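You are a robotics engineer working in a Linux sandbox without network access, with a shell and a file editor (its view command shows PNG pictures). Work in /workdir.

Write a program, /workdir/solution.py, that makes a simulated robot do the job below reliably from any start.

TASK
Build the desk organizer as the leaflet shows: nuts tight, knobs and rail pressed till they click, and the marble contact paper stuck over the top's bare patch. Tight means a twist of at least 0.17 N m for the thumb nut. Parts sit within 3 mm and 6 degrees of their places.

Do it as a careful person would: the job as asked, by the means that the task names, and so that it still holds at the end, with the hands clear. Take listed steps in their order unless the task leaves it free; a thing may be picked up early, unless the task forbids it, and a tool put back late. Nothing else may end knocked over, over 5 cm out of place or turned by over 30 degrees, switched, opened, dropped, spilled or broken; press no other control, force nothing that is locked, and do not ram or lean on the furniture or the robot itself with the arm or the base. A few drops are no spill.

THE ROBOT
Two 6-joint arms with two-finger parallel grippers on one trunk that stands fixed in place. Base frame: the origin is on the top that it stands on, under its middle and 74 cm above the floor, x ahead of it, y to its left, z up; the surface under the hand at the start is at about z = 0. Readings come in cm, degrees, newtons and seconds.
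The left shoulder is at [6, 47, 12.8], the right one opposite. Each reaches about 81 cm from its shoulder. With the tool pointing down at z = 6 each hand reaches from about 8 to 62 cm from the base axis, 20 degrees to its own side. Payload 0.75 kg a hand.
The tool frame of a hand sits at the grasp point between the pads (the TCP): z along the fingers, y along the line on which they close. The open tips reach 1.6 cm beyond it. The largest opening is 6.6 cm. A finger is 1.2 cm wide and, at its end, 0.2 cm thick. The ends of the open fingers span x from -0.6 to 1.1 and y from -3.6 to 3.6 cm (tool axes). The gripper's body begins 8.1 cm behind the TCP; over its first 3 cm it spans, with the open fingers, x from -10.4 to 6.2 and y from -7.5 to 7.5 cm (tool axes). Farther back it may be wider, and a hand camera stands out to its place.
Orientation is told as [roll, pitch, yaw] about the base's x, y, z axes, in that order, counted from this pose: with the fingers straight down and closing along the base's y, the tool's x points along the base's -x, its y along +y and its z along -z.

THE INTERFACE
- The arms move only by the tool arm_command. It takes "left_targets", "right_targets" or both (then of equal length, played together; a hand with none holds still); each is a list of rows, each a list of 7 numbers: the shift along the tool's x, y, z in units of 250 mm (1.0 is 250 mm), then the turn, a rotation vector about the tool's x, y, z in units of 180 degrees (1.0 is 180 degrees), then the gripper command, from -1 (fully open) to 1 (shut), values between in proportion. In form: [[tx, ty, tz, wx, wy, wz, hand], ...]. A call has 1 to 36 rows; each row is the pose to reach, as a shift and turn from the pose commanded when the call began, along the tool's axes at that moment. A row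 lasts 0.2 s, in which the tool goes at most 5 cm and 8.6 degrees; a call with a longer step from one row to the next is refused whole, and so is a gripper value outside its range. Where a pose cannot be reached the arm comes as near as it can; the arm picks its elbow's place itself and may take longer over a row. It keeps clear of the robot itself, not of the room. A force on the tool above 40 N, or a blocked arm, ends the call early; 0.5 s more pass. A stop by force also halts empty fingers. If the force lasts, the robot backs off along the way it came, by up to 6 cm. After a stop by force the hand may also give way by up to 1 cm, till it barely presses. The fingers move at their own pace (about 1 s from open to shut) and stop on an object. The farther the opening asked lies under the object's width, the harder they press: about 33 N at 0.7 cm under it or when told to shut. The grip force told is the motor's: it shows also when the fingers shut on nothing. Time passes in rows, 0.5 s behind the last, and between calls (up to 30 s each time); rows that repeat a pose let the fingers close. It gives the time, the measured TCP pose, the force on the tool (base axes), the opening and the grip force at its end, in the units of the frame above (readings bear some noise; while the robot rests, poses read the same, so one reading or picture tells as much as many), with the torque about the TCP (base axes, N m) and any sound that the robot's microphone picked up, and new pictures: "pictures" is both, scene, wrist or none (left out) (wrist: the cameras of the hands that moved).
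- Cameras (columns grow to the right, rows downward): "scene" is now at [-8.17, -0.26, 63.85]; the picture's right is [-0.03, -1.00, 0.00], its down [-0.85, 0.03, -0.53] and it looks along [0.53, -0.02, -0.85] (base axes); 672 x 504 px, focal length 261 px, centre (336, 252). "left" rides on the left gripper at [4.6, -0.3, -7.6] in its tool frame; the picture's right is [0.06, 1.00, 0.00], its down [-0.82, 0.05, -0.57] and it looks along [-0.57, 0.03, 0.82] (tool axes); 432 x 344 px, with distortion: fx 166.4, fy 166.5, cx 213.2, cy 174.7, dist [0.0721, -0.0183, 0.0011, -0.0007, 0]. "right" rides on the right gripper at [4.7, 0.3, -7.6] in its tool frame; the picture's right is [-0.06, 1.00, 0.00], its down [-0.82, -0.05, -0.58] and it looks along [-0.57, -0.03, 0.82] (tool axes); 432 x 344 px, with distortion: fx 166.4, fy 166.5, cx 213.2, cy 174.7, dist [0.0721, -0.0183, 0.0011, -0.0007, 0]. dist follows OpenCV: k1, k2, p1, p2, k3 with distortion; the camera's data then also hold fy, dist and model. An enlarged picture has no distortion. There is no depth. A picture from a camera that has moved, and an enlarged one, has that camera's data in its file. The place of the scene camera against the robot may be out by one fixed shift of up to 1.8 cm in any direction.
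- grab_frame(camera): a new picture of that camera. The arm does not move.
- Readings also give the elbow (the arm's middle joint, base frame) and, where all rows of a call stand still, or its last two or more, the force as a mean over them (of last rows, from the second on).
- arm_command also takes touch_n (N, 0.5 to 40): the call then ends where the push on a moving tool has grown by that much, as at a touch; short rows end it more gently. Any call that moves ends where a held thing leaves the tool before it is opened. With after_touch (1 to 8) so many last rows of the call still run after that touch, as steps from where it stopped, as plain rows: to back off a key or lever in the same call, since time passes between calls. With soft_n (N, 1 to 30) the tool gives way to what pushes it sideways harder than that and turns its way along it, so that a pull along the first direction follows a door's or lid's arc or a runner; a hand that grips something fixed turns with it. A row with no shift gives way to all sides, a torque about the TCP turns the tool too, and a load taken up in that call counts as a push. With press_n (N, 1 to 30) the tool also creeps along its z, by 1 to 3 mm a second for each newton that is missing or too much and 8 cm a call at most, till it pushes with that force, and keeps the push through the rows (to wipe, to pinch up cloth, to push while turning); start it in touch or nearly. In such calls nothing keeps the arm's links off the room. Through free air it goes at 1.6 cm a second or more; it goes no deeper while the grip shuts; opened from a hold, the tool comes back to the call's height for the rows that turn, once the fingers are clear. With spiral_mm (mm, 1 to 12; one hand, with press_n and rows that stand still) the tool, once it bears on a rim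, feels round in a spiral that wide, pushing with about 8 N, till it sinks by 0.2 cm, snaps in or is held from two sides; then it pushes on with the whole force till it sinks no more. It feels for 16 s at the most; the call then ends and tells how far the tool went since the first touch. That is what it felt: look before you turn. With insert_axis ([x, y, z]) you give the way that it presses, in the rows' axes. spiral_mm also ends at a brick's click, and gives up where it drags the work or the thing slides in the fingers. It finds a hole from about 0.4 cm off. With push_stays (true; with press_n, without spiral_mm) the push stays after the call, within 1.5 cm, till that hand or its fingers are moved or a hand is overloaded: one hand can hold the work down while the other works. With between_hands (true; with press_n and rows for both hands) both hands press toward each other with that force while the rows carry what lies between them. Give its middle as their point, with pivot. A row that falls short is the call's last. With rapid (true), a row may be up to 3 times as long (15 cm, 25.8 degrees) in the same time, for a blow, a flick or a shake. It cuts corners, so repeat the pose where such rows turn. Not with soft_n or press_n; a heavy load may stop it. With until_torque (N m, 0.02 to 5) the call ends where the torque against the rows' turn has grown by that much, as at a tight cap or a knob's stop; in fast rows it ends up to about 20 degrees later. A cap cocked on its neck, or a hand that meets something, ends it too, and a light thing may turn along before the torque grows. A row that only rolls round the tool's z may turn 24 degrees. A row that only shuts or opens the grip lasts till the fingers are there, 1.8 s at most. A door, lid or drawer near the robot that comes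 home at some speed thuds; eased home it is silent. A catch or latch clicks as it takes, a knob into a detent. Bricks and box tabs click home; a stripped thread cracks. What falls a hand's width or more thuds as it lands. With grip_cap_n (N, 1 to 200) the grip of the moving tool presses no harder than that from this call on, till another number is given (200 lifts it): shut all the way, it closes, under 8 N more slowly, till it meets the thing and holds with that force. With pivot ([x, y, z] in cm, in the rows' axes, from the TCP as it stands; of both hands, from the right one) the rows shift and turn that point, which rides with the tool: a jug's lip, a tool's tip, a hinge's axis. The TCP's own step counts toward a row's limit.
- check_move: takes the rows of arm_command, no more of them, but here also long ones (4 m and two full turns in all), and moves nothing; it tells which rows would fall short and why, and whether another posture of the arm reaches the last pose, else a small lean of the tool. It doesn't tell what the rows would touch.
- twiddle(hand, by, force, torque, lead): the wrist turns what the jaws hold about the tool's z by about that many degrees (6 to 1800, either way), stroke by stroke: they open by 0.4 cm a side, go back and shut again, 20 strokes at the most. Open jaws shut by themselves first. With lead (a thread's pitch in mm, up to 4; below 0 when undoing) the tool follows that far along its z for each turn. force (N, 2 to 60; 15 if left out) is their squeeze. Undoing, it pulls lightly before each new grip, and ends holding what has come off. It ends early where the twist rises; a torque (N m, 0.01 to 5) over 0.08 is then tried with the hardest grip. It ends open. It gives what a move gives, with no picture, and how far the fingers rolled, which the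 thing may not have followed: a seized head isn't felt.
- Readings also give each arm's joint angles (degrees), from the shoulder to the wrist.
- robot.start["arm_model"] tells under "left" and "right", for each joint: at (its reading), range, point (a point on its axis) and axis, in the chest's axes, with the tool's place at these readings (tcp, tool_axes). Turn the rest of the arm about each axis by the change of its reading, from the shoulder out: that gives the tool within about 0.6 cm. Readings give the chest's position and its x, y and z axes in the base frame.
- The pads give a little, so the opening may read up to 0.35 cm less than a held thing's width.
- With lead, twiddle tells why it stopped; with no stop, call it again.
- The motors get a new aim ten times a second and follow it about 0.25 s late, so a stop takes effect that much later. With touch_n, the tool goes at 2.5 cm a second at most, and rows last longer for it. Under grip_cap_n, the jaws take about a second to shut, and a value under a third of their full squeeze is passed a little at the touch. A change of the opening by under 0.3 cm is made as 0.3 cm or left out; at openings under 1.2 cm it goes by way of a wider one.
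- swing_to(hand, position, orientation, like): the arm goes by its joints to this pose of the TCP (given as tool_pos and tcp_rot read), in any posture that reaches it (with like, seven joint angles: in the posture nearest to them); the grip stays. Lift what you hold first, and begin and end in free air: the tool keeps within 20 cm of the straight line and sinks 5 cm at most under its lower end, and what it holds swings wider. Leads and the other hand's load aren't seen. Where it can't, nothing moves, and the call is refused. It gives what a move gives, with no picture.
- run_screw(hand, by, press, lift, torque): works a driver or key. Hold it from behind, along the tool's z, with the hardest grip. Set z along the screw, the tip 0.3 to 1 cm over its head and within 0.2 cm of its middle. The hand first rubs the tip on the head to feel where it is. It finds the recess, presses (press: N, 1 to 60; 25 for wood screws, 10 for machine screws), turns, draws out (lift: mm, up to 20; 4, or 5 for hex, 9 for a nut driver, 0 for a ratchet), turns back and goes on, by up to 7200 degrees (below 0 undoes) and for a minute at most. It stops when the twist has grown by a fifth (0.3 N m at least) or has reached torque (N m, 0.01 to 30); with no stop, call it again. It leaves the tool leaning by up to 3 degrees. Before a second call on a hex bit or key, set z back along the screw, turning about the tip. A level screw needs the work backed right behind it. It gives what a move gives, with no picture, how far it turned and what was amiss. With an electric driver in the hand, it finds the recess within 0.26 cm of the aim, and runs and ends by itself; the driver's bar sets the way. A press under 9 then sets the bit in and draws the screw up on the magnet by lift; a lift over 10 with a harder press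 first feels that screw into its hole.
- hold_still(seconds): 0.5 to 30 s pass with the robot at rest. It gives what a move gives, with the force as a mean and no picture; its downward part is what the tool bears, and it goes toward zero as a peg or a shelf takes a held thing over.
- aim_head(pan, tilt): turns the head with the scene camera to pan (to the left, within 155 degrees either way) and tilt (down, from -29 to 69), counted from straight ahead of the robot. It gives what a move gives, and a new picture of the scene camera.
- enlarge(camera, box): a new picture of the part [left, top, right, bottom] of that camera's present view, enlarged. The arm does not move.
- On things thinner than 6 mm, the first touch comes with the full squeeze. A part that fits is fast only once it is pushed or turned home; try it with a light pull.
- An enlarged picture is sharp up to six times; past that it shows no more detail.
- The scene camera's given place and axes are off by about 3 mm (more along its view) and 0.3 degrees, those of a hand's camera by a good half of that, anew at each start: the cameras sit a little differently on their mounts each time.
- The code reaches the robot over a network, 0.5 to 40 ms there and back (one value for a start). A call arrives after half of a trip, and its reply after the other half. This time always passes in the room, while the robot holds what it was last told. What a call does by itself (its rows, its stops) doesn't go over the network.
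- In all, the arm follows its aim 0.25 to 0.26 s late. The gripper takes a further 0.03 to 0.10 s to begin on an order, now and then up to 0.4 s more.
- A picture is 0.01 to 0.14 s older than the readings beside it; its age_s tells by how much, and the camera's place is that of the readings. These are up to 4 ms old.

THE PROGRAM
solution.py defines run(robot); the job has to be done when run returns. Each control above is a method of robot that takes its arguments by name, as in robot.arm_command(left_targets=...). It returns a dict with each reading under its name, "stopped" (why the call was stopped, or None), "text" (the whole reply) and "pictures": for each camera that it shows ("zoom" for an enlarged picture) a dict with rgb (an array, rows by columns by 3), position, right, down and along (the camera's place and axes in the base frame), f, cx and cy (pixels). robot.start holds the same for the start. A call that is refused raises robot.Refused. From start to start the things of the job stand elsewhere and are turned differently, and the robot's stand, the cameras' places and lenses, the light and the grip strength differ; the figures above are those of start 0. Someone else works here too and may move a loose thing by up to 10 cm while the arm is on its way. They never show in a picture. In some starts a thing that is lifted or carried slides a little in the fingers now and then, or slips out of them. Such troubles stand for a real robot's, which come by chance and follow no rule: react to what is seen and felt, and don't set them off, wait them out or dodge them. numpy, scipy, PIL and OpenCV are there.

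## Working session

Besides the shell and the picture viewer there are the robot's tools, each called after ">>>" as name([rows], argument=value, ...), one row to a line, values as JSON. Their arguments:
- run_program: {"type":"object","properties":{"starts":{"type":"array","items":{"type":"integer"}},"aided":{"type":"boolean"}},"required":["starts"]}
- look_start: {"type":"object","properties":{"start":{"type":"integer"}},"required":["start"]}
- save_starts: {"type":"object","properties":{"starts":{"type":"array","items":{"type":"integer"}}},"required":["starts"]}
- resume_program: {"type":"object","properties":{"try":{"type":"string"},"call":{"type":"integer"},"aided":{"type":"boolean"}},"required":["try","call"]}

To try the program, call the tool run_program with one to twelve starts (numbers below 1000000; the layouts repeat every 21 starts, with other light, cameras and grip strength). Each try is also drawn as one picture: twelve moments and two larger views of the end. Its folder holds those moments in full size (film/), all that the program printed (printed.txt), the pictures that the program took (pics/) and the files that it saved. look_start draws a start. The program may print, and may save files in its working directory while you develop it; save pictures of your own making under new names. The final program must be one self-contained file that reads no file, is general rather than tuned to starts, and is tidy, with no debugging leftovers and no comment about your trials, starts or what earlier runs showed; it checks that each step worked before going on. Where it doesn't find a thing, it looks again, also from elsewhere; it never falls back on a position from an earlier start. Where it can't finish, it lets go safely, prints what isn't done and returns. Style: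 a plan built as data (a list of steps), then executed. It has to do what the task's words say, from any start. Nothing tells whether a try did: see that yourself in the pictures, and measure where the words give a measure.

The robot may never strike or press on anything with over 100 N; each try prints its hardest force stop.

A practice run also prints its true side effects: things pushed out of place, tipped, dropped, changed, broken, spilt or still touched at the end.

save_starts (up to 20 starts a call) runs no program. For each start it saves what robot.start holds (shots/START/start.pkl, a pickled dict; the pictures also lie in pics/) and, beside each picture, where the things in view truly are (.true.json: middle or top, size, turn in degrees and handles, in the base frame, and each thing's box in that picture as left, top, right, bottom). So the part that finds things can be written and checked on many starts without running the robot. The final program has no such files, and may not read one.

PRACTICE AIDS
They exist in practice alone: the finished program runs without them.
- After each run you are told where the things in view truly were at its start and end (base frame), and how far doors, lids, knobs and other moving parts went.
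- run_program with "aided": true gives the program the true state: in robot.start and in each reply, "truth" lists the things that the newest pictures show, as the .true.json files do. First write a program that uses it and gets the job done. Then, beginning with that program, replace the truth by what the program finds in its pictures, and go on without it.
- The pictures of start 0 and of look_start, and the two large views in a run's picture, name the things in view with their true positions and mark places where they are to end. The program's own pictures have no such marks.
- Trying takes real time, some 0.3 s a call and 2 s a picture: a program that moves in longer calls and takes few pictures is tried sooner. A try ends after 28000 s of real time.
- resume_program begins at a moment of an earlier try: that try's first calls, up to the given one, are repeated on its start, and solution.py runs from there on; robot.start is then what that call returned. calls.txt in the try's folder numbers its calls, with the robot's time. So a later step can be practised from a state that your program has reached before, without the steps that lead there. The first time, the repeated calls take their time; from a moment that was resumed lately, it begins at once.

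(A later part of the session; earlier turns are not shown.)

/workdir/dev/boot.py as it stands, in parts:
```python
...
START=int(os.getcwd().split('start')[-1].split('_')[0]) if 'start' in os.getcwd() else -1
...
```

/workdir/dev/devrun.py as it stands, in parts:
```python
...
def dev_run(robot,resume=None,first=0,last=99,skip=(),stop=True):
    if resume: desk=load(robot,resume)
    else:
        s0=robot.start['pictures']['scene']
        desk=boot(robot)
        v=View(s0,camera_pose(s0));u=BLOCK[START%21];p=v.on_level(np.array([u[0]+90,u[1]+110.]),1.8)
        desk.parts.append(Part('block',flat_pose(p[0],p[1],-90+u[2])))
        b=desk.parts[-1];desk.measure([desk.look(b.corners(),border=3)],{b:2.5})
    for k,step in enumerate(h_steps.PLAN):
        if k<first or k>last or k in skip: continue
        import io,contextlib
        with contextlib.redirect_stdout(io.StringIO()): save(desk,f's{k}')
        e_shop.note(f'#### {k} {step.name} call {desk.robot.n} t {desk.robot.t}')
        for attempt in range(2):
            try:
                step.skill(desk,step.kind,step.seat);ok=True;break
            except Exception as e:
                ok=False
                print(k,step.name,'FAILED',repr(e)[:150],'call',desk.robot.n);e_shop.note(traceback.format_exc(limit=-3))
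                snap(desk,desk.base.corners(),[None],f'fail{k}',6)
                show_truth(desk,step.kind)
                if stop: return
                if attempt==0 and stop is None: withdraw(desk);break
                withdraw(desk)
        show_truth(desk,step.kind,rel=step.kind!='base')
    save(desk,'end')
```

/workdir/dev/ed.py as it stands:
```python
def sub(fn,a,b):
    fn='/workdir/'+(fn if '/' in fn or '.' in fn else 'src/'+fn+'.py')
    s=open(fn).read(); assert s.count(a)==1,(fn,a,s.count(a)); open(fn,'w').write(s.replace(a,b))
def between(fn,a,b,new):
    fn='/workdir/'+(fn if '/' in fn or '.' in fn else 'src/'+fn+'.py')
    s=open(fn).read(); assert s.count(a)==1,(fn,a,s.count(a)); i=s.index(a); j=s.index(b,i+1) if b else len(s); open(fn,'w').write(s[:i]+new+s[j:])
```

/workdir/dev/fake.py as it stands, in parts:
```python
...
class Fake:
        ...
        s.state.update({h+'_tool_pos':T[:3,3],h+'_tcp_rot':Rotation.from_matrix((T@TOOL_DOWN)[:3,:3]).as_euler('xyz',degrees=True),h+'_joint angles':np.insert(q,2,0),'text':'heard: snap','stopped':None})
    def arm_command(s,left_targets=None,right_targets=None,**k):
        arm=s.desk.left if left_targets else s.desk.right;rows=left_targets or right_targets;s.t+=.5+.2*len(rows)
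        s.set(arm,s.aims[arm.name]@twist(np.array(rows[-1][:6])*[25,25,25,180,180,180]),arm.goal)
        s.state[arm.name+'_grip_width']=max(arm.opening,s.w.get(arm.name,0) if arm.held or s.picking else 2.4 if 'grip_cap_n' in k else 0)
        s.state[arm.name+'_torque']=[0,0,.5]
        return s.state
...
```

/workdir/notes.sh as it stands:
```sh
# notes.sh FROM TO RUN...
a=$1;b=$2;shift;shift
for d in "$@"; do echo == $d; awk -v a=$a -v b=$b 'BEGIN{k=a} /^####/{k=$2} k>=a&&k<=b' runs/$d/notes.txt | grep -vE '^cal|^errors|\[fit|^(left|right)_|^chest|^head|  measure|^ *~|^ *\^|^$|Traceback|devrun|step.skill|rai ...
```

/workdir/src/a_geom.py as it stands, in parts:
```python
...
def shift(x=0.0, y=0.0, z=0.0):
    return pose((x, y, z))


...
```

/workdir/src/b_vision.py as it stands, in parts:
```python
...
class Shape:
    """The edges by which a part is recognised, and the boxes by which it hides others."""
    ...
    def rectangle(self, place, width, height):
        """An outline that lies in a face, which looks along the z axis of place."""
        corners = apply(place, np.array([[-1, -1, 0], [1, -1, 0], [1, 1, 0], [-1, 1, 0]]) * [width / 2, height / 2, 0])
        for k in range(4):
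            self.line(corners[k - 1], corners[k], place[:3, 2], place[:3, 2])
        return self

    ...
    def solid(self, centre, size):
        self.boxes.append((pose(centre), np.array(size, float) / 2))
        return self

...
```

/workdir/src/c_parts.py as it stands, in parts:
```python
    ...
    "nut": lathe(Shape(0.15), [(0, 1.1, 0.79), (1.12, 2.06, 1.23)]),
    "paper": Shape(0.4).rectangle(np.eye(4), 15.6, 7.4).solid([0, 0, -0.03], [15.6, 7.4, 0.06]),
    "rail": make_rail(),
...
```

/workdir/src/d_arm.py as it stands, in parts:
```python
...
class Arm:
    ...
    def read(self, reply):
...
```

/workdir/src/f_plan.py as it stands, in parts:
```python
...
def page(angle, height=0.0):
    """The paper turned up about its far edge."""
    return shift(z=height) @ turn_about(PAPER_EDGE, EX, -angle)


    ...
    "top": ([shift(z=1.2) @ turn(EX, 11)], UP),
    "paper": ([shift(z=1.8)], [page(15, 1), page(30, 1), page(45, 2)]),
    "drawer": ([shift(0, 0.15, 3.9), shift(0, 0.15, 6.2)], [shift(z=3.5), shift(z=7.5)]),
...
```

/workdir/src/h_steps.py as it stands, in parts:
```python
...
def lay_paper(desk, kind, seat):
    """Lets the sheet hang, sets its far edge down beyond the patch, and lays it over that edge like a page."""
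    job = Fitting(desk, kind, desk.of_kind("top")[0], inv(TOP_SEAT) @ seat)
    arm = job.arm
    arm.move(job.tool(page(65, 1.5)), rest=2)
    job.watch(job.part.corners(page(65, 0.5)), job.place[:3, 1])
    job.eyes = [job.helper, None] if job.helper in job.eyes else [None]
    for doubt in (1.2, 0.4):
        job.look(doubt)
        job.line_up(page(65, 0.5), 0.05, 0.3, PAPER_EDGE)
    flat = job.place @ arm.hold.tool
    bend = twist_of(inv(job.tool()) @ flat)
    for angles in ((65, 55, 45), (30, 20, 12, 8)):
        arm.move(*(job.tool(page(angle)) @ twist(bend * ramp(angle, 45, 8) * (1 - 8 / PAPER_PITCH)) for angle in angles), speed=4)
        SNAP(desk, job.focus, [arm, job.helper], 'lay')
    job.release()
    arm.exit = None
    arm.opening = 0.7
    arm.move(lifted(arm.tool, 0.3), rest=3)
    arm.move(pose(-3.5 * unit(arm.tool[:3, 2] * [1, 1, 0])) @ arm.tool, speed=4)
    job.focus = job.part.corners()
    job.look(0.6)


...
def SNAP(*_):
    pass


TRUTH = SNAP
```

View /workdir/m.png

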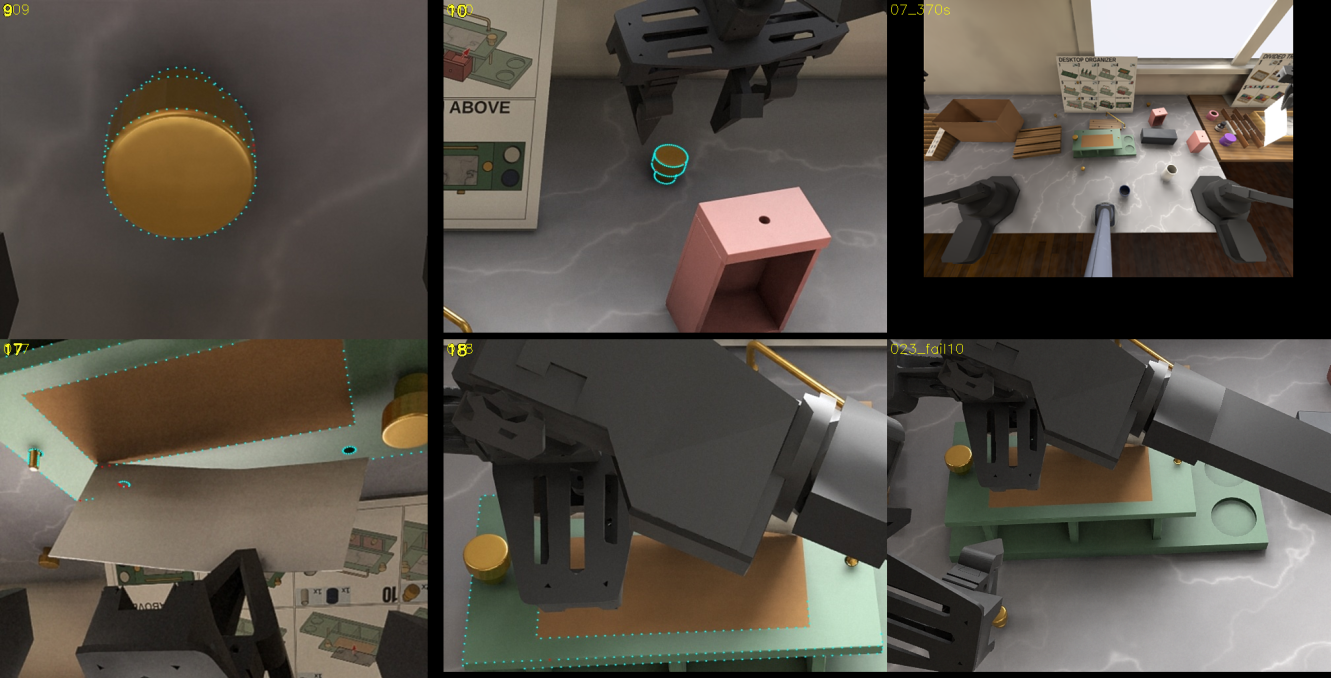

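```bash
cd /workdir/dev; cat > /tmp/e.py <<'EOF'
from ed import *
sub('c_parts','Shape(0.4).rectangle(np.eye(4), 15.6, 7.4).solid([0, 0, -0.03], [15.6, 7.4, 0.06])','Shape(0.4).rectangle(np.eye(4), 15.6, 7.4).rectangle(TOOL_DOWN, 15.6, 7.4).solid([0, 0, 0], [15.6, 7.4, 0.05])')
sub('f_plan','[page(15, 1), page(30, 1), page(45, 2)]','[page(20, 1), page(40, 1), page(60, 1), page(85, 2)]')
s=open('/workdir/src/h_steps.py').read().replace('page(65','page(85').replace('(65, 55, 45), (30,','(85, 75), (60, 45), (30,');open('/workdir/src/h_steps.py','w').write(s)
sub('h_steps',"""        SNAP(desk, job.focus, [arm, job.helper], 'lay')
""","""        SNAP(desk, job.focus, [arm, job.helper], 'lay')
        TRUTH(desk, kind)
""")
sub('dev/devrun.py','''    for k,step in enumerate''','''    desk.fixtures.append((shift(87,0,58),[20,100,50]))
    for k,step in enumerate''')
EOF
PYTHONPATH=. python3 /tmp/e.py; python3 fake.py 0 17 9 13; cd ..; tail -2 runs/018_start0/calls.txt | cut -c1-100;  cat > solution.py <<'EOF'
import sys;sys.path.insert(0,'/workdir/dev')
from devrun import *
def run(robot):
    dev_run(robot,f'/workdir/runs/018_start{START}/s8.pkl',8)
EOF
```

```text
0 <32,1,-87:14> nut*R5 papeR10 PARK:tall cup papeR10 PARK:tall cup papeR10 PARK:tall cup papeR10 PARK:tall cup papeR10 PARK:tall cup papeR10 PARK:tall cup papeR10 PARK:tall cup papeR10 PARK:tall cup 
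   !!lay the paper over the patch: Trouble('the paper cannot be brought into a good hold')
 drawR5 PARK:knob draw*R4 sim 738 cpu 28
17 <21,0,102:60> <30,1,-90:11> <30,1,-75:13> <28,-2,-60:16> <27,-6,-45:11> [7s] topL5 nut*R4 papeR8 PARK:short cup papeR4 draw*R4 draw*R4 sim 708 cpu 30
9 <25,4,-106:15> nut*R4 papeL9 draw*R5 sim 667 cpu 18
13 <28,2,-90:16> <29,1,-90:16> <29,0,-75:14> <29,-2,-60:36> <29,-3,-45:12> [6s] nut*R4 
   !!lay the paper over the patch: Trouble('no paper is in sight and within reach')
 draw*R5 knobR4 sim 616 cpu 26
317 373.6 s grab_frame
318 373.6 s grab_frame
```

>>> resume_program(try="018_start0", call=236, aided=true)

```text
start 0: the program ran to its end; ended at 512 s after 144 calls; force stops 0; side effects: none; picture: runs/019_start0/film.png
truly, at the start (base frame, cm): organizer base middle [32.0, 0.7, 4.2], turned -87.0 degrees; short upright middle [27.4, 40.1, 3.6], turned -81.0 degrees; short upright middle [29.4, 27.7, 3.6], turned -81.0 degrees; short upright middle [32.9, 34.6, 3.6], turned -81.0 degrees; back panel middle [37.5, 35.4, 3.6], turned -81.0 degrees; top panel middle [42.0, 36.1, 6.6], turned -81.0 degrees; little drawer middle [48.3, -28.7, 4.9], turned 103.0 degrees; little drawer middle [32.0, -45.2, 4.9], turned -179.0 degrees; tall cup middle [16.0, -27.1, 4.5], turned -104.0 degrees; short cup middle [8.9, -7.8, 2.3], turned -84.0 degrees; marble contact paper middle [35.8, -26.8, 6.0], turned -98.0 degrees; thumb nut middle [22.2, -8.1, 1.1], turned 173.0 degrees; thumb nut middle [63.0, -26.9, 1.1], turned 103.0 degrees; drawer knob middle [53.0, 30.0, 1.3], turned 25.0 degrees; drawer knob middle [19.3, 10.4, 1.3], turned 72.0 degrees; brass rail middle [49.3, -5.3, 2.1], turned 46.0 degrees
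truly, at the end (base frame, cm): organizer base middle [35.6, -2.3, 4.2], turned -85.0 degrees; short upright middle [35.5, -6.9, 3.8], turned -175.0 degrees; short upright middle [34.1, 9.0, 3.8], turned -174.0 degrees; short upright middle [34.8, 1.1, 3.8], turned 5.0 degrees; back panel middle [40.1, 1.6, 3.8], turned -85.0 degrees; top panel middle [35.3, 1.1, 7.1], turned -85.0 degrees; little drawer middle [48.3, -28.7, 4.9], turned 103.0 degrees; little drawer middle [32.0, -45.2, 4.9], turned -179.0 degrees; tall cup middle [16.0, -27.1, 4.5], turned -104.0 degrees; short cup middle [8.9, -7.8, 2.3], turned -84.0 degrees; marble contact paper middle [35.8, -26.8, 6.0], turned -98.0 degrees; thumb nut middle [34.3, 11.3, 8.4], turned 19.0 degrees; thumb nut middle [36.2, -9.1, 8.7], turned 177.0 degrees; drawer knob middle [19.3, 10.4, 1.3], turned 72.0 degrees; brass rail middle [49.3, -5.3, 2.1], turned 46.0 degrees; fittings block middle [46.6, 0.3, 0.9], turned -90.0 degrees
9 tighten the nuts FAILED Trouble('the fingers missed the nut') call 378
```

```bash
cd /workdir; sh notes.sh 8 9 019_start0 | grep -v "File\|lined"; tail -42 runs/019_start0/log.txt | sed 's/[a-z]* joints allow.*of://;s/arm_command//;s/_targets//' | cut -c1-110 | head -40 | tail -28
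```

```text
== 019_start0
#### 8 start the right nut call 236 t 0
leg nut False right 6.31 .94 [27.02 46.13 62.38 -25.51 58.27 -109.9] [70.93 27.68 96.25 3.28 84.87 -5.72] []
 gripped nut 2.35 [.2 .17 .04 -.93 .29 .34]
leg nut True right .69 .0 [69.93 8.46 121.08 4.95 49.31 -7.33] [55.29 26.83 76.41 4.91 75.69 5.64] []
 gripped nut 2.35 [.12 .03 .07 -.15 .25 -.28]
 seen [-.2 .02 2.15 -.05 2.21 .03]
 seen [.01 .02 1.2 .04 -1.38 .57]
 feel [.02 .03 .95]
 feel [-.13 -.02 .56]
 felt [-.13 -.02 .56]
 seen [-.01 -.07 .18 -1.36 -.43 .]
 sits nut [-.01 -.07 .18 -1.36 -.43 .]
 TRUE nut [-13.61 -.03 8.7] yaw 14 tilt 0 [7.6, 9.7]
 TRUE nut [6.8 -.04 8.7] yaw -103 tilt 0 [7.6, 9.7]
#### 9 tighten the nuts call 315 t 404.6
reach nut left .22 [51.63 15.63 94.33 -.35 71.07 -7.17] []
reach nut right .25 [55.3 26.21 77.08 4.89 75.63 8.19] []
 roll left 79.27 [.05, .1, .0] 26.2 [31.16 12.96 9.63] stopped in row 6 (left hand): the held thing left the tool; the commanded pose is now the measured one
 TRUE top [-3.4 . 7.1] yaw 0 tilt 1 [6.6, 7.6]
 TRUE nut [6.8 -.1 8.7] yaw -103 tilt 0 [7.6, 9.7]
 if not wind(desk, arm, 6):
d_arm.Trouble: the fingers missed the nut
 TRUE nut [-13.66 -.11 8.4] yaw 104 tilt 0 [7.4, 9.5]
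 TRUE nut [6.83 .01 8.7] yaw -98 tilt 0 [7.6, 9.7]
351 t465.4  {'left': 6, 'until_torque': 0.25}   [250.0, -90.0]
352 t467.3  {'left': 6, 'until_torque': 0.25}   [170.0, -170.0]
353 t469.0  {'left': 6, 'until_torque': 0.25}   [90.0, -250.0]
354 t470.9  {'left': 6, 'until_torque': 0.25}   [10.0, -330.0]
355 t472.0  {'left': 2}   [10.0, -330.0]
356 t475.7  {'left': 15}   [330.0, -10.0]
357 t477.6  {'left': 2, 'grip_cap_n': 15}   [330.0, -10.0]
358 t480.5  {'left': 6, 'until_torque': 0.25}   [250.0, -90.0]
359 t482.2  {'left': 6, 'until_torque': 0.25}   [170.0, -170.0]
360 t484.0  {'left': 6, 'until_torque': 0.25}   [90.0, -250.0]
361 t485.7  {'left': 6, 'until_torque': 0.25}   [10.0, -330.0]
362 t486.8  {'left': 2}   [10.0, -330.0]
363 t490.3  {'left': 15}   [330.0, -10.0]
364 t491.3  {'left': 2}   [330.0, -10.0]
365 t492.2  {'left': 2}   [330.0, -10.0]
366 t493.9  {'left': 2, 'grip_cap_n': 15}   [330.0, -10.0]
367 t497.6  {'left': 6, 'until_torque': 0.25} stopped in row 6 (left hand): the held thing left the tool; the 
368 t497.6 grab_frame {'camera': 'scene'}  taken
369 t498.5  {'left': 2, 'grip_cap_n': 200} stopped in row 1 (left hand): the held thing left the tool; the com
370 t500.1  {'left': 2}   [250.0, -90.0]
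371 t501.4  {'left': 4}   [160.0, -180.0]
372 t502.9  {'left': 2}   [160.0, -180.0]
373 t504.0  {'right': 2}   [160.0, -180.0]
374 t506.2  {'right': 8}   [330.0, -10.0]
375 t507.1  {'right': 2}   [330.0, -10.0]
376 t508.0  {'right': 2}   [330.0, -10.0]
377 t510.6  {'right': 2, 'grip_cap_n': 15}   [330.0, -10.0]
378 t511.5  {'right': 2, 'grip_cap_n': 200}   [330.0, -10.0]
```

```bash
cd /workdir; wc -l src/*.py dev/*.py; cat src/a_geom.py src/b_vision.py
```

```text
   190 src/a_geom.py
   266 src/b_vision.py
   146 src/c_parts.py
   257 src/d_arm.py
   347 src/e_shop.py
   207 src/f_plan.py
   220 src/g_skills.py
   370 src/h_steps.py
   111 dev/boot.py
    37 dev/cal1.py
    29 dev/cal2.py
    29 dev/cal2b.py
    29 dev/cal3.py
    21 dev/col.py
    19 dev/col2.py
    15 dev/col3.py
    31 dev/devrun.py
    36 dev/dims.py
    28 dev/dims2.py
     6 dev/ed.py
    78 dev/fake.py
    16 dev/fing.py
    29 dev/fing2.py
    16 dev/h.py
    16 dev/k.py
    22 dev/map.py
    14 dev/pole.py
    24 dev/rep.py
    10 dev/st.py
    13 dev/t.py
    22 dev/util.py
     5 dev/v1.py
    25 dev/why.py
  2684 total
import contextlib
import copy
import functools
import itertools
from dataclasses import dataclass, field

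import cv2
import numpy as np
from scipy.spatial.transform import Rotation

cv2.setNumThreads(1)

# ----------------------------------------------------------------------------
# Geometry. Lengths are in cm, angles in degrees, poses are 4 x 4 matrices.
# ----------------------------------------------------------------------------

EX, EY, EZ = np.eye(3)
TOOL_DOWN = np.diag([-1.0, 1.0, -1.0, 1.0])
norm = np.linalg.norm


def unit(v):
    v = np.asarray(v, float)
    return v / np.maximum(norm(v, axis=-1, keepdims=True), 1e-12)


def cross(a, b):
    return np.array([a[1] * b[2] - a[2] * b[1], a[2] * b[0] - a[0] * b[2], a[0] * b[1] - a[1] * b[0]])


def wrap(angle, period=360.0):
    return (angle + period / 2) % period - period / 2


def rotation(rotvec):
    return cv2.Rodrigues(np.radians(np.asarray(rotvec, float)))[0]


def rotvec_of(matrix):
    skew = np.array([matrix[2, 1] - matrix[1, 2], matrix[0, 2] - matrix[2, 0], matrix[1, 0] - matrix[0, 1]]) / 2
    cosine = (matrix[0, 0] + matrix[1, 1] + matrix[2, 2] - 1) / 2
    if cosine < -0.9:
        return Rotation.from_matrix(matrix[:3, :3]).as_rotvec(degrees=True)
    sine = max(norm(skew), 1e-12)
    return skew * np.degrees(np.arctan2(sine, cosine)) / sine


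def pose(position=(0, 0, 0), axes=None):
    out = np.eye(4)
    out[:3, 3] = position
    if axes is not None:
        out[:3, :3] = axes[:3, :3]
    return out


def shift(x=0.0, y=0.0, z=0.0):
    return pose((x, y, z))


def turn(axis, angle):
    return pose(axes=rotation(np.asarray(axis, float) * angle))


def turn_about(point, axis, angle):
    return pose(point) @ turn(axis, angle) @ pose(-np.asarray(point, float))


def flat_pose(x, y, yaw, z=0.0):
    return shift(x, y, z) @ turn(EZ, yaw)


def frame(position, z_axis, y_axis):
    """The pose with this z axis and its y axis as near as can be to y_axis."""
    z = unit(z_axis)
    x = unit(cross(y_axis, z))
    return pose(position, np.column_stack([x, cross(z, x), z]))


def inv(T):
    return pose(-T[:3, :3].T @ T[:3, 3], T[:3, :3].T)


def apply(T, points):
    return np.asarray(points, float) @ T[:3, :3].T + T[:3, 3]


def yaw_of(T):
    return float(np.degrees(np.arctan2(T[1, 0], T[0, 0])))


def angle_between(a, b):
    return float(np.degrees(np.arccos(np.clip(unit(a) @ unit(b), -1, 1))))


def twist(six):
    """The pose of a shift and a rotation vector."""
    return pose(six[:3], rotation(six[3:]))


def twist_of(T):
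    return np.concatenate([T[:3, 3], rotvec_of(T)])


def gap(A, B):
    """Distance and angle between two poses."""
    six = twist_of(inv(A) @ B)
    return float(norm(six[:3])), float(norm(six[3:]))


def blend(A, B, share):
    return A @ twist(share * twist_of(inv(A) @ B))


def lifted(T, height):
    return shift(z=height) @ T


def grid_points(low, high, spacing):
    """Points on the surface of a box."""
    lines = [np.linspace(a, b, int(np.ceil((b - a) / spacing)) + 1) for a, b in zip(low, high)]
    points = np.array(list(itertools.product(*lines)))
    return points[((points == low) | (points == high)).any(axis=1)]


class Kinematics:
    """Forward and inverse kinematics of one arm, sized from the robot's own arm model."""

    JOINTS = [0, 1, 3, 4, 5, 6]

    def __init__(self, model, chest):
        points = np.array(model["point"], float)[self.JOINTS] + chest
        at = np.array(model["at"], float)[self.JOINTS]
        upper = points[2] - points[1]
        self.limits = np.array(model["range"], float)[self.JOINTS]
        self.sense = float(np.sign(model["axis"][0][2]))
        self.shoulder = points[1]
        self.upper = norm(upper)
        self.crank = np.degrees(np.arctan2(upper @ turn(EZ, self.sense * at[0])[:3, 0], upper[2])) - at[1]
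        self.fore = norm(points[4] - points[2])
        self.hand = norm(np.array(model["tcp"]) + chest - points[4])

    def chain(self, q):
        """The tool's pose, and a point on each joint's axis and its direction."""
        waist = rotation(EZ * self.sense * q[0])
        fore = waist @ rotation(EY * (q[1] + q[2]))
        wrist = fore @ rotation(EZ * self.sense * q[3]) @ rotation(EY * q[4])
        elbow = self.shoulder + self.upper * (waist @ rotation(EY * (q[1] + self.crank)))[:, 2]
        centre = elbow + self.fore * fore[:, 2]
        tool = pose(centre + self.hand * wrist[:, 2], wrist @ rotation(EZ * self.sense * q[5]))
        points = [self.shoulder, self.shoulder, elbow, centre, centre, centre]
        axes = [self.sense * EZ, waist[:, 1], waist[:, 1],
                self.sense * fore[:, 2], wrist[:, 1], self.sense * wrist[:, 2]]
        return tool, np.array(points), np.array(axes)

    def forward(self, q):
        return self.chain(q)[0]

    def jacobian(self, q):
        """Shift and turn of the tool, in base axes, for a degree at each joint."""
        tool, points, axes = self.chain(q)
        return np.vstack([np.radians(np.cross(axes, tool[:3, 3] - points)).T, axes.T])

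    def postures(self, T, margin=0.0):
        """All sets of joint angles that reach a pose, at least margin inside their ranges."""
        reach = T[:3, 3] - self.hand * T[:3, 2] - self.shoulder
        bend = (reach @ reach - self.upper ** 2 - self.fore ** 2) / (2 * self.upper * self.fore)
        if abs(bend) >= 1:
            return []
        bend = np.arccos(bend)
        heading = np.degrees(np.arctan2(reach[1], reach[0]))
        lean = np.degrees(np.arctan2(np.hypot(reach[0], reach[1]), reach[2])
                          - np.arctan2(self.fore * np.sin(bend), self.upper + self.fore * np.cos(bend)))
        bend = np.degrees(bend)
        W = (rotation(EZ * heading) @ rotation(EY * (lean + bend))).T @ T[:3, :3]
        roll, pitch, spin = np.degrees([np.arctan2(W[1, 2], W[0, 2]), np.arccos(np.clip(W[2, 2], -1, 1)),
                                        np.arctan2(W[2, 1], -W[2, 0])])
        found = []
        for flip in (0.0, 180.0):
            q = np.array([self.sense * heading, lean - self.crank, bend + self.crank,
                          self.sense * wrap(roll + flip), -pitch if flip else pitch, self.sense * wrap(spin + flip)])
            if self.slack(q) >= margin:
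                found.append(q)
        return found

    def nearest(self, T, q, margin=-30.0):
        """The joint angles for a pose that lie nearest to q, or None."""
        return min(self.postures(T, margin), key=lambda p: norm(p - q), default=None)

    def slack(self, q):
        return float(np.minimum(q - self.limits[:, 0], self.limits[:, 1] - q).min())
from a_geom import *


# ----------------------------------------------------------------------------
# Seeing: pictures with their cameras, shapes made of edges, and the fit of one to the other.
# ----------------------------------------------------------------------------

def camera_pose(picture):
    axes = np.column_stack([picture["right"], picture["down"], picture["along"]])
    return pose(picture["position"], Rotation.from_matrix(axes).as_matrix())


class View:
    """A picture without distortion, and the pose of its camera as well as it is known."""

    def __init__(self, picture, camera):
        self.pose = camera
        self.f = float(picture["f"])
        self.centre = np.array([picture["cx"], picture["cy"]]) - 0.5
        self.rgb = picture["rgb"]
        if "dist" in picture:
            lens = np.array([[self.f, 0, self.centre[0]], [0, self.f, self.centre[1]], [0, 0, 1]])
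            self.rgb = cv2.undistort(self.rgb, lens, np.asarray(picture["dist"], float))
        self.size = np.array(self.rgb.shape[1::-1])
        self.white = np.ones(3, np.float32)
        self.masked = None
        self._log = None

    @property
    def log(self):
        """Logarithm of the white-balanced picture."""
        if self._log is None:
            self._log = np.log(cv2.GaussianBlur(self.rgb.astype(np.float32), (0, 0), 0.7) / self.white + 8)
        return self._log

    def pixels(self, seen):
        """Pixels of points that are given in the camera's frame."""
        return self.centre + self.f * seen[..., :2] / np.maximum(seen[..., 2:], 0.2)

    def project(self, points):
        return self.pixels(apply(inv(self.pose), points))

    def rays(self, pixels):
        flat = (np.asarray(pixels, float) - self.centre) / self.f
        return np.concatenate([flat, np.ones_like(flat[..., :1])], axis=-1) @ self.pose[:3, :3].T

    def on_level(self, pixels, height):
        rays = self.rays(pixels)
        return self.pose[:3, 3] + rays * (height - self.pose[2, 3]) / np.minimum(rays[..., 2:], -1e-3)

    def holds(self, pixels, border=0):
        return np.all((pixels >= border) & (pixels <= self.size - 1 - border), axis=-1)


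def sample(image, pixels):
    pixels = np.asarray(pixels, np.float32)
    grid = pixels.reshape(len(pixels), -1, 2)
    values = cv2.remap(image, grid, None, cv2.INTER_LINEAR, borderMode=cv2.BORDER_REPLICATE)
    return values.reshape(pixels.shape[:-1] + image.shape[2:])


def behind_boxes(points, eye, boxes):
    """Which points are hidden from the eye by any of the boxes (pose, half sizes)."""
    hidden = np.zeros(len(points), bool)
    for place, half in boxes:
        back = inv(place)
        start = apply(back, eye)
        way = apply(back, points) - start
        way[np.abs(way) < 1e-9] = 1e-9
        a, b = (-half - start) / way, (half - start) / way
        enter, leave = np.minimum(a, b).max(axis=1), np.maximum(a, b).min(axis=1)
        hidden |= (enter < leave) & (leave > 0) & (enter < 1)
    return hidden


class Shape:
    """The edges by which a part is recognised, and the boxes by which it hides others."""

    def __init__(self, spacing=0.4):
        self.spacing = spacing
        self.rows = np.zeros((0, 4, 3))
        self.rods = []
        self.boxes = []

    def add(self, points, tangents, face_a, face_b):
        self.rows = np.concatenate([self.rows, np.stack(np.broadcast_arrays(points, tangents, face_a, face_b), 1)])
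        return self

    def steps(self, length):
        count = max(2, int(round(length / self.spacing)))
        return ((np.arange(count) + 0.5) / count)[:, None]

    def line(self, a, b, face_a, face_b):
        a, b = np.array(a, float), np.array(b, float)
        return self.add(a + self.steps(norm(b - a)) * (b - a), unit(b - a), face_a, face_b)

    def rectangle(self, place, width, height):
        """An outline that lies in a face, which looks along the z axis of place."""
        corners = apply(place, np.array([[-1, -1, 0], [1, -1, 0], [1, 1, 0], [-1, 1, 0]]) * [width / 2, height / 2, 0])
        for k in range(4):
            self.line(corners[k - 1], corners[k], place[:3, 2], place[:3, 2])
        return self

    def circle(self, place, radius, rim=False):
        """A circle in a face; a rim is also seen from the side."""
        angles = 2 * np.pi * self.steps(max(2 * np.pi * radius, 16 * self.spacing))
        out = np.cos(angles) * place[:3, 0] + np.sin(angles) * place[:3, 1]
        return self.add(place[:3, 3] + radius * out, np.cross(place[:3, 2], out), place[:3, 2],
                        out if rim else place[:3, 2])

    def rod(self, a, b, radius, end_radius=None):
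        self.rods.append((np.array(a, float), np.array(b, float), radius, end_radius or radius))
        return self

    def solid(self, centre, size):
        self.boxes.append((pose(centre), np.array(size, float) / 2))
        return self

    def box(self, centre, size):
        half = np.diag(size) / 2
        for k, s, t in itertools.product(range(3), (-1, 1), (-1, 1)):
            middle = centre + s * half[k - 1] + t * half[k - 2]
            self.line(middle - half[k], middle + half[k], s * unit(half[k - 1]), t * unit(half[k - 2]))
        return self.solid(centre, size)

    def blocks(self, place, margin=0.1):
        return [(place @ box, half + margin) for box, half in self.boxes]

    def outline(self, eye):
        """Points and tangents of the edges in sight, and the way out where an edge bounds the part."""
        points, tangents, face_a, face_b = self.rows.transpose(1, 0, 2)
        sight = unit(eye - points)
        a, b = (sight * face_a).sum(1), (sight * face_b).sum(1)
        keep = (np.maximum(a, b) > 0.02) & ((np.minimum(a, b) <= 0) | (np.minimum(a, b) > 0.08))
        outward = (face_a + face_b) * (np.minimum(a, b) <= 0)[:, None]
        parts = [(points[keep], tangents[keep], outward[keep])]
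        for start, end, radius, end_radius in self.rods:
            axis, share = unit(end - start), self.steps(norm(end - start))
            across = eye - start - axis * (axis @ (eye - start))
            level = radius + (end_radius - radius) * (axis @ (eye - start)) / norm(end - start)
            near = level / max(norm(across), 1e-6)
            for side in (-1, 1) if abs(near) < 0.9 else ():
                out = near * unit(across) + side * np.sqrt(1 - near ** 2) * np.cross(axis, unit(across))
                first, last = start + radius * out, end + end_radius * out
                parts.append(np.broadcast_arrays(first + share * (last - first), unit(last - first), out))
        points, tangents, outward = (np.concatenate(column) for column in zip(*parts))
        keep = ~behind_boxes(points, eye, self.blocks(np.eye(4), -0.02))
        return points[keep], tangents[keep], outward[keep]


@dataclass
class Sighting:
    """One shape in one view. place and camera give their poses from the numbers being fitted."""
    view: View
    shape: Shape
    place: object
    camera: object = None
    blocks: list = field(default_factory=list)
    colour: object = None
    own: list = None
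    count: int = 0
    support: float = 0.0

    def relative(self, x):
        return inv(self.camera(x) if self.camera else self.view.pose) @ self.place(x)

    def search(self, x, reach):
        """Looks for edges across the outline, up to reach cm to either side of it."""
        view, T = self.view, self.relative(x)
        eye = inv(T)[:3, 3]
        points, tangents, outward = self.shape.outline(eye)
        seen = apply(T, points)
        pixels = view.pixels(seen)
        along = view.pixels(apply(T, points + 0.01 * tangents)) - pixels
        keep = view.holds(pixels, 4) & (seen[:, 2] > 1) & (norm(along, axis=1) > 0.002 * view.f / seen[:, 2])
        keep &= ~behind_boxes(apply(self.place(x), points), apply(self.place(x), eye), self.blocks)
        if view.masked is not None and keep.any():
            keep &= sample(view.masked, pixels) == 0
        self.points, self.origins, self.count = points[keep], pixels[keep], int(keep.sum())
        if not self.count:
            return
        self.scale = view.f / np.median(seen[keep, 2])
        self.reach = reach = int(np.clip(reach * self.scale + 0.5, 3, 60))
        along = unit(along[keep])
        self.normals = along[:, ::-1] * [1, -1]
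        side = np.sign(((view.pixels(apply(T, self.points + 0.01 * outward[keep])) - self.origins)
                        * self.normals).sum(1).round(7))
        self.normals[side < 0] *= -1
        offsets = np.arange(-reach - 3, reach + 3.1, 0.5 if reach < 8 else 1.0)
        lines = self.origins[:, None] + offsets[:, None] * self.normals[:, None]
        profile = np.mean([sample(view.log, lines + k * along[:, None]) for k in (-1.5, 0, 1.5)], axis=0)
        slope = np.gradient(profile, offsets, axis=1)
        grey = slope.mean(axis=2, keepdims=True)
        steep = np.sqrt(grey[..., 0] ** 2 + 3 * ((slope - grey) ** 2).sum(axis=2))
        before, after = np.roll(steep, 1, axis=1), np.roll(steep, -1, axis=1)
        strength = np.tanh(steep / 0.06) * (steep > 0.012) * (steep >= before) * (steep > after)
        strength *= (np.abs(offsets) <= reach) * (0.4 + 0.6 * steep / (steep.max(axis=1, keepdims=True) + 1e-9))
        if self.colour:
            match, step = self.colour(profile), int(2.5 / (offsets[1] - offsets[0]))
            inner, outer = np.roll(match, step, axis=1), np.roll(match, -step, axis=1)
            strength *= np.where(side[:, None] == 0, np.maximum(inner, outer), inner * (1 - 0.5 * outer))
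        best = np.argsort(-strength, axis=1)[:, :6]
        peak = offsets + (offsets[1] - offsets[0]) * (before - after) / np.minimum(2 * (before + after - 2 * steep), -1e-9)
        self.offsets = np.clip(np.take_along_axis(peak, best, 1), -reach - 1, reach + 1)
        self.strength = np.take_along_axis(strength, best, 1)

    def linearised(self, x):
        """How far the outline has moved across itself since the search, and how each number moves it."""
        def across(numbers):
            return ((self.view.pixels(apply(self.relative(numbers), self.points)) - self.origins) * self.normals).sum(1)

        now, jacobian = across(x), np.zeros((self.count, len(x)))
        for k in self.own or range(len(x)):
            jacobian[:, k] = (across(x + 1e-3 * (np.arange(len(x)) == k)) - now) / 1e-3
        return now, jacobian

    def equations(self, x, share):
        """Normal equations that draw the outline to the edges found within this share of the reach."""
        if not self.count:
            self.support = 0.0
            return 0.0, 0.0
        now, jacobian = self.linearised(x)
        blur = max(share * self.reach, 0.8)
        misses = self.offsets - now[:, None]
        odds = self.strength * np.exp(-0.5 * (misses / blur) ** 2)
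        self.miss = (odds ** 2 * misses).sum(1) / ((odds ** 2).sum(1) + 1e-30)
        self.trust = odds.max(1) / (odds.max(1) + 0.08)
        self.support = float(np.mean(self.trust > 0.4))
        weighted = jacobian * (self.trust / (4 * blur ** 2))[:, None]
        return weighted.T @ jacobian, weighted.T @ self.miss


def support(sightings):
    """The share of the outlines that lies on edges."""
    return sum(s.support * s.count for s in sightings) / (sum(s.count for s in sightings) + 3)


def fit(sightings, spread, reaches, start=None):
    """The numbers, expected within spread of zero, at which the shapes lie on their edges; and how well they are known."""
    prior = np.diag(1 / np.square(np.asarray(spread, float)))
    x = np.zeros(len(prior)) if start is None else np.array(start, float)
    for reach in reaches:
        for sighting in sightings:
            sighting.search(x, reach)
        for share in (0.55, 0.37, 0.25):
            equations = [sighting.equations(x, share) for sighting in sightings]
            information = sum(e[0] for e in equations) + 0 * prior
            x = x + np.linalg.solve(information + prior, sum(e[1] for e in equations) - prior @ x)
    return x, information


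def scan(sightings, x, spans, reach):
    """Tries all values of some numbers (index: span) that move the outline by up to reach cm, and keeps the best."""
    grid = np.array(list(itertools.product(np.linspace(-1, 1, 15), repeat=len(spans))), np.float32)
    steps, score = grid * np.float32(list(spans.values())), 0 * grid[:, 0]
    for sighting in sightings:
        sighting.search(x, 1.3 * reach)
        if sighting.count:
            skip = 1 + sighting.count // 70
            moved = steps @ np.float32(sighting.linearised(x)[1][::skip, list(spans)]).T
            misses = np.float32(sighting.offsets[::skip].T[:, None]) - moved
            width = np.float32(max(1.5, 0.15 * reach * sighting.scale))
            score += skip * (np.float32(sighting.strength[::skip].T[:, None]) / (1 + (misses / width) ** 2)).max(0).sum(1)
    x = x.copy()
    x[list(spans)] += steps[np.argmax((score + 1) * (1 - 0.03 * (grid ** 2).sum(1)))]
    return x
```

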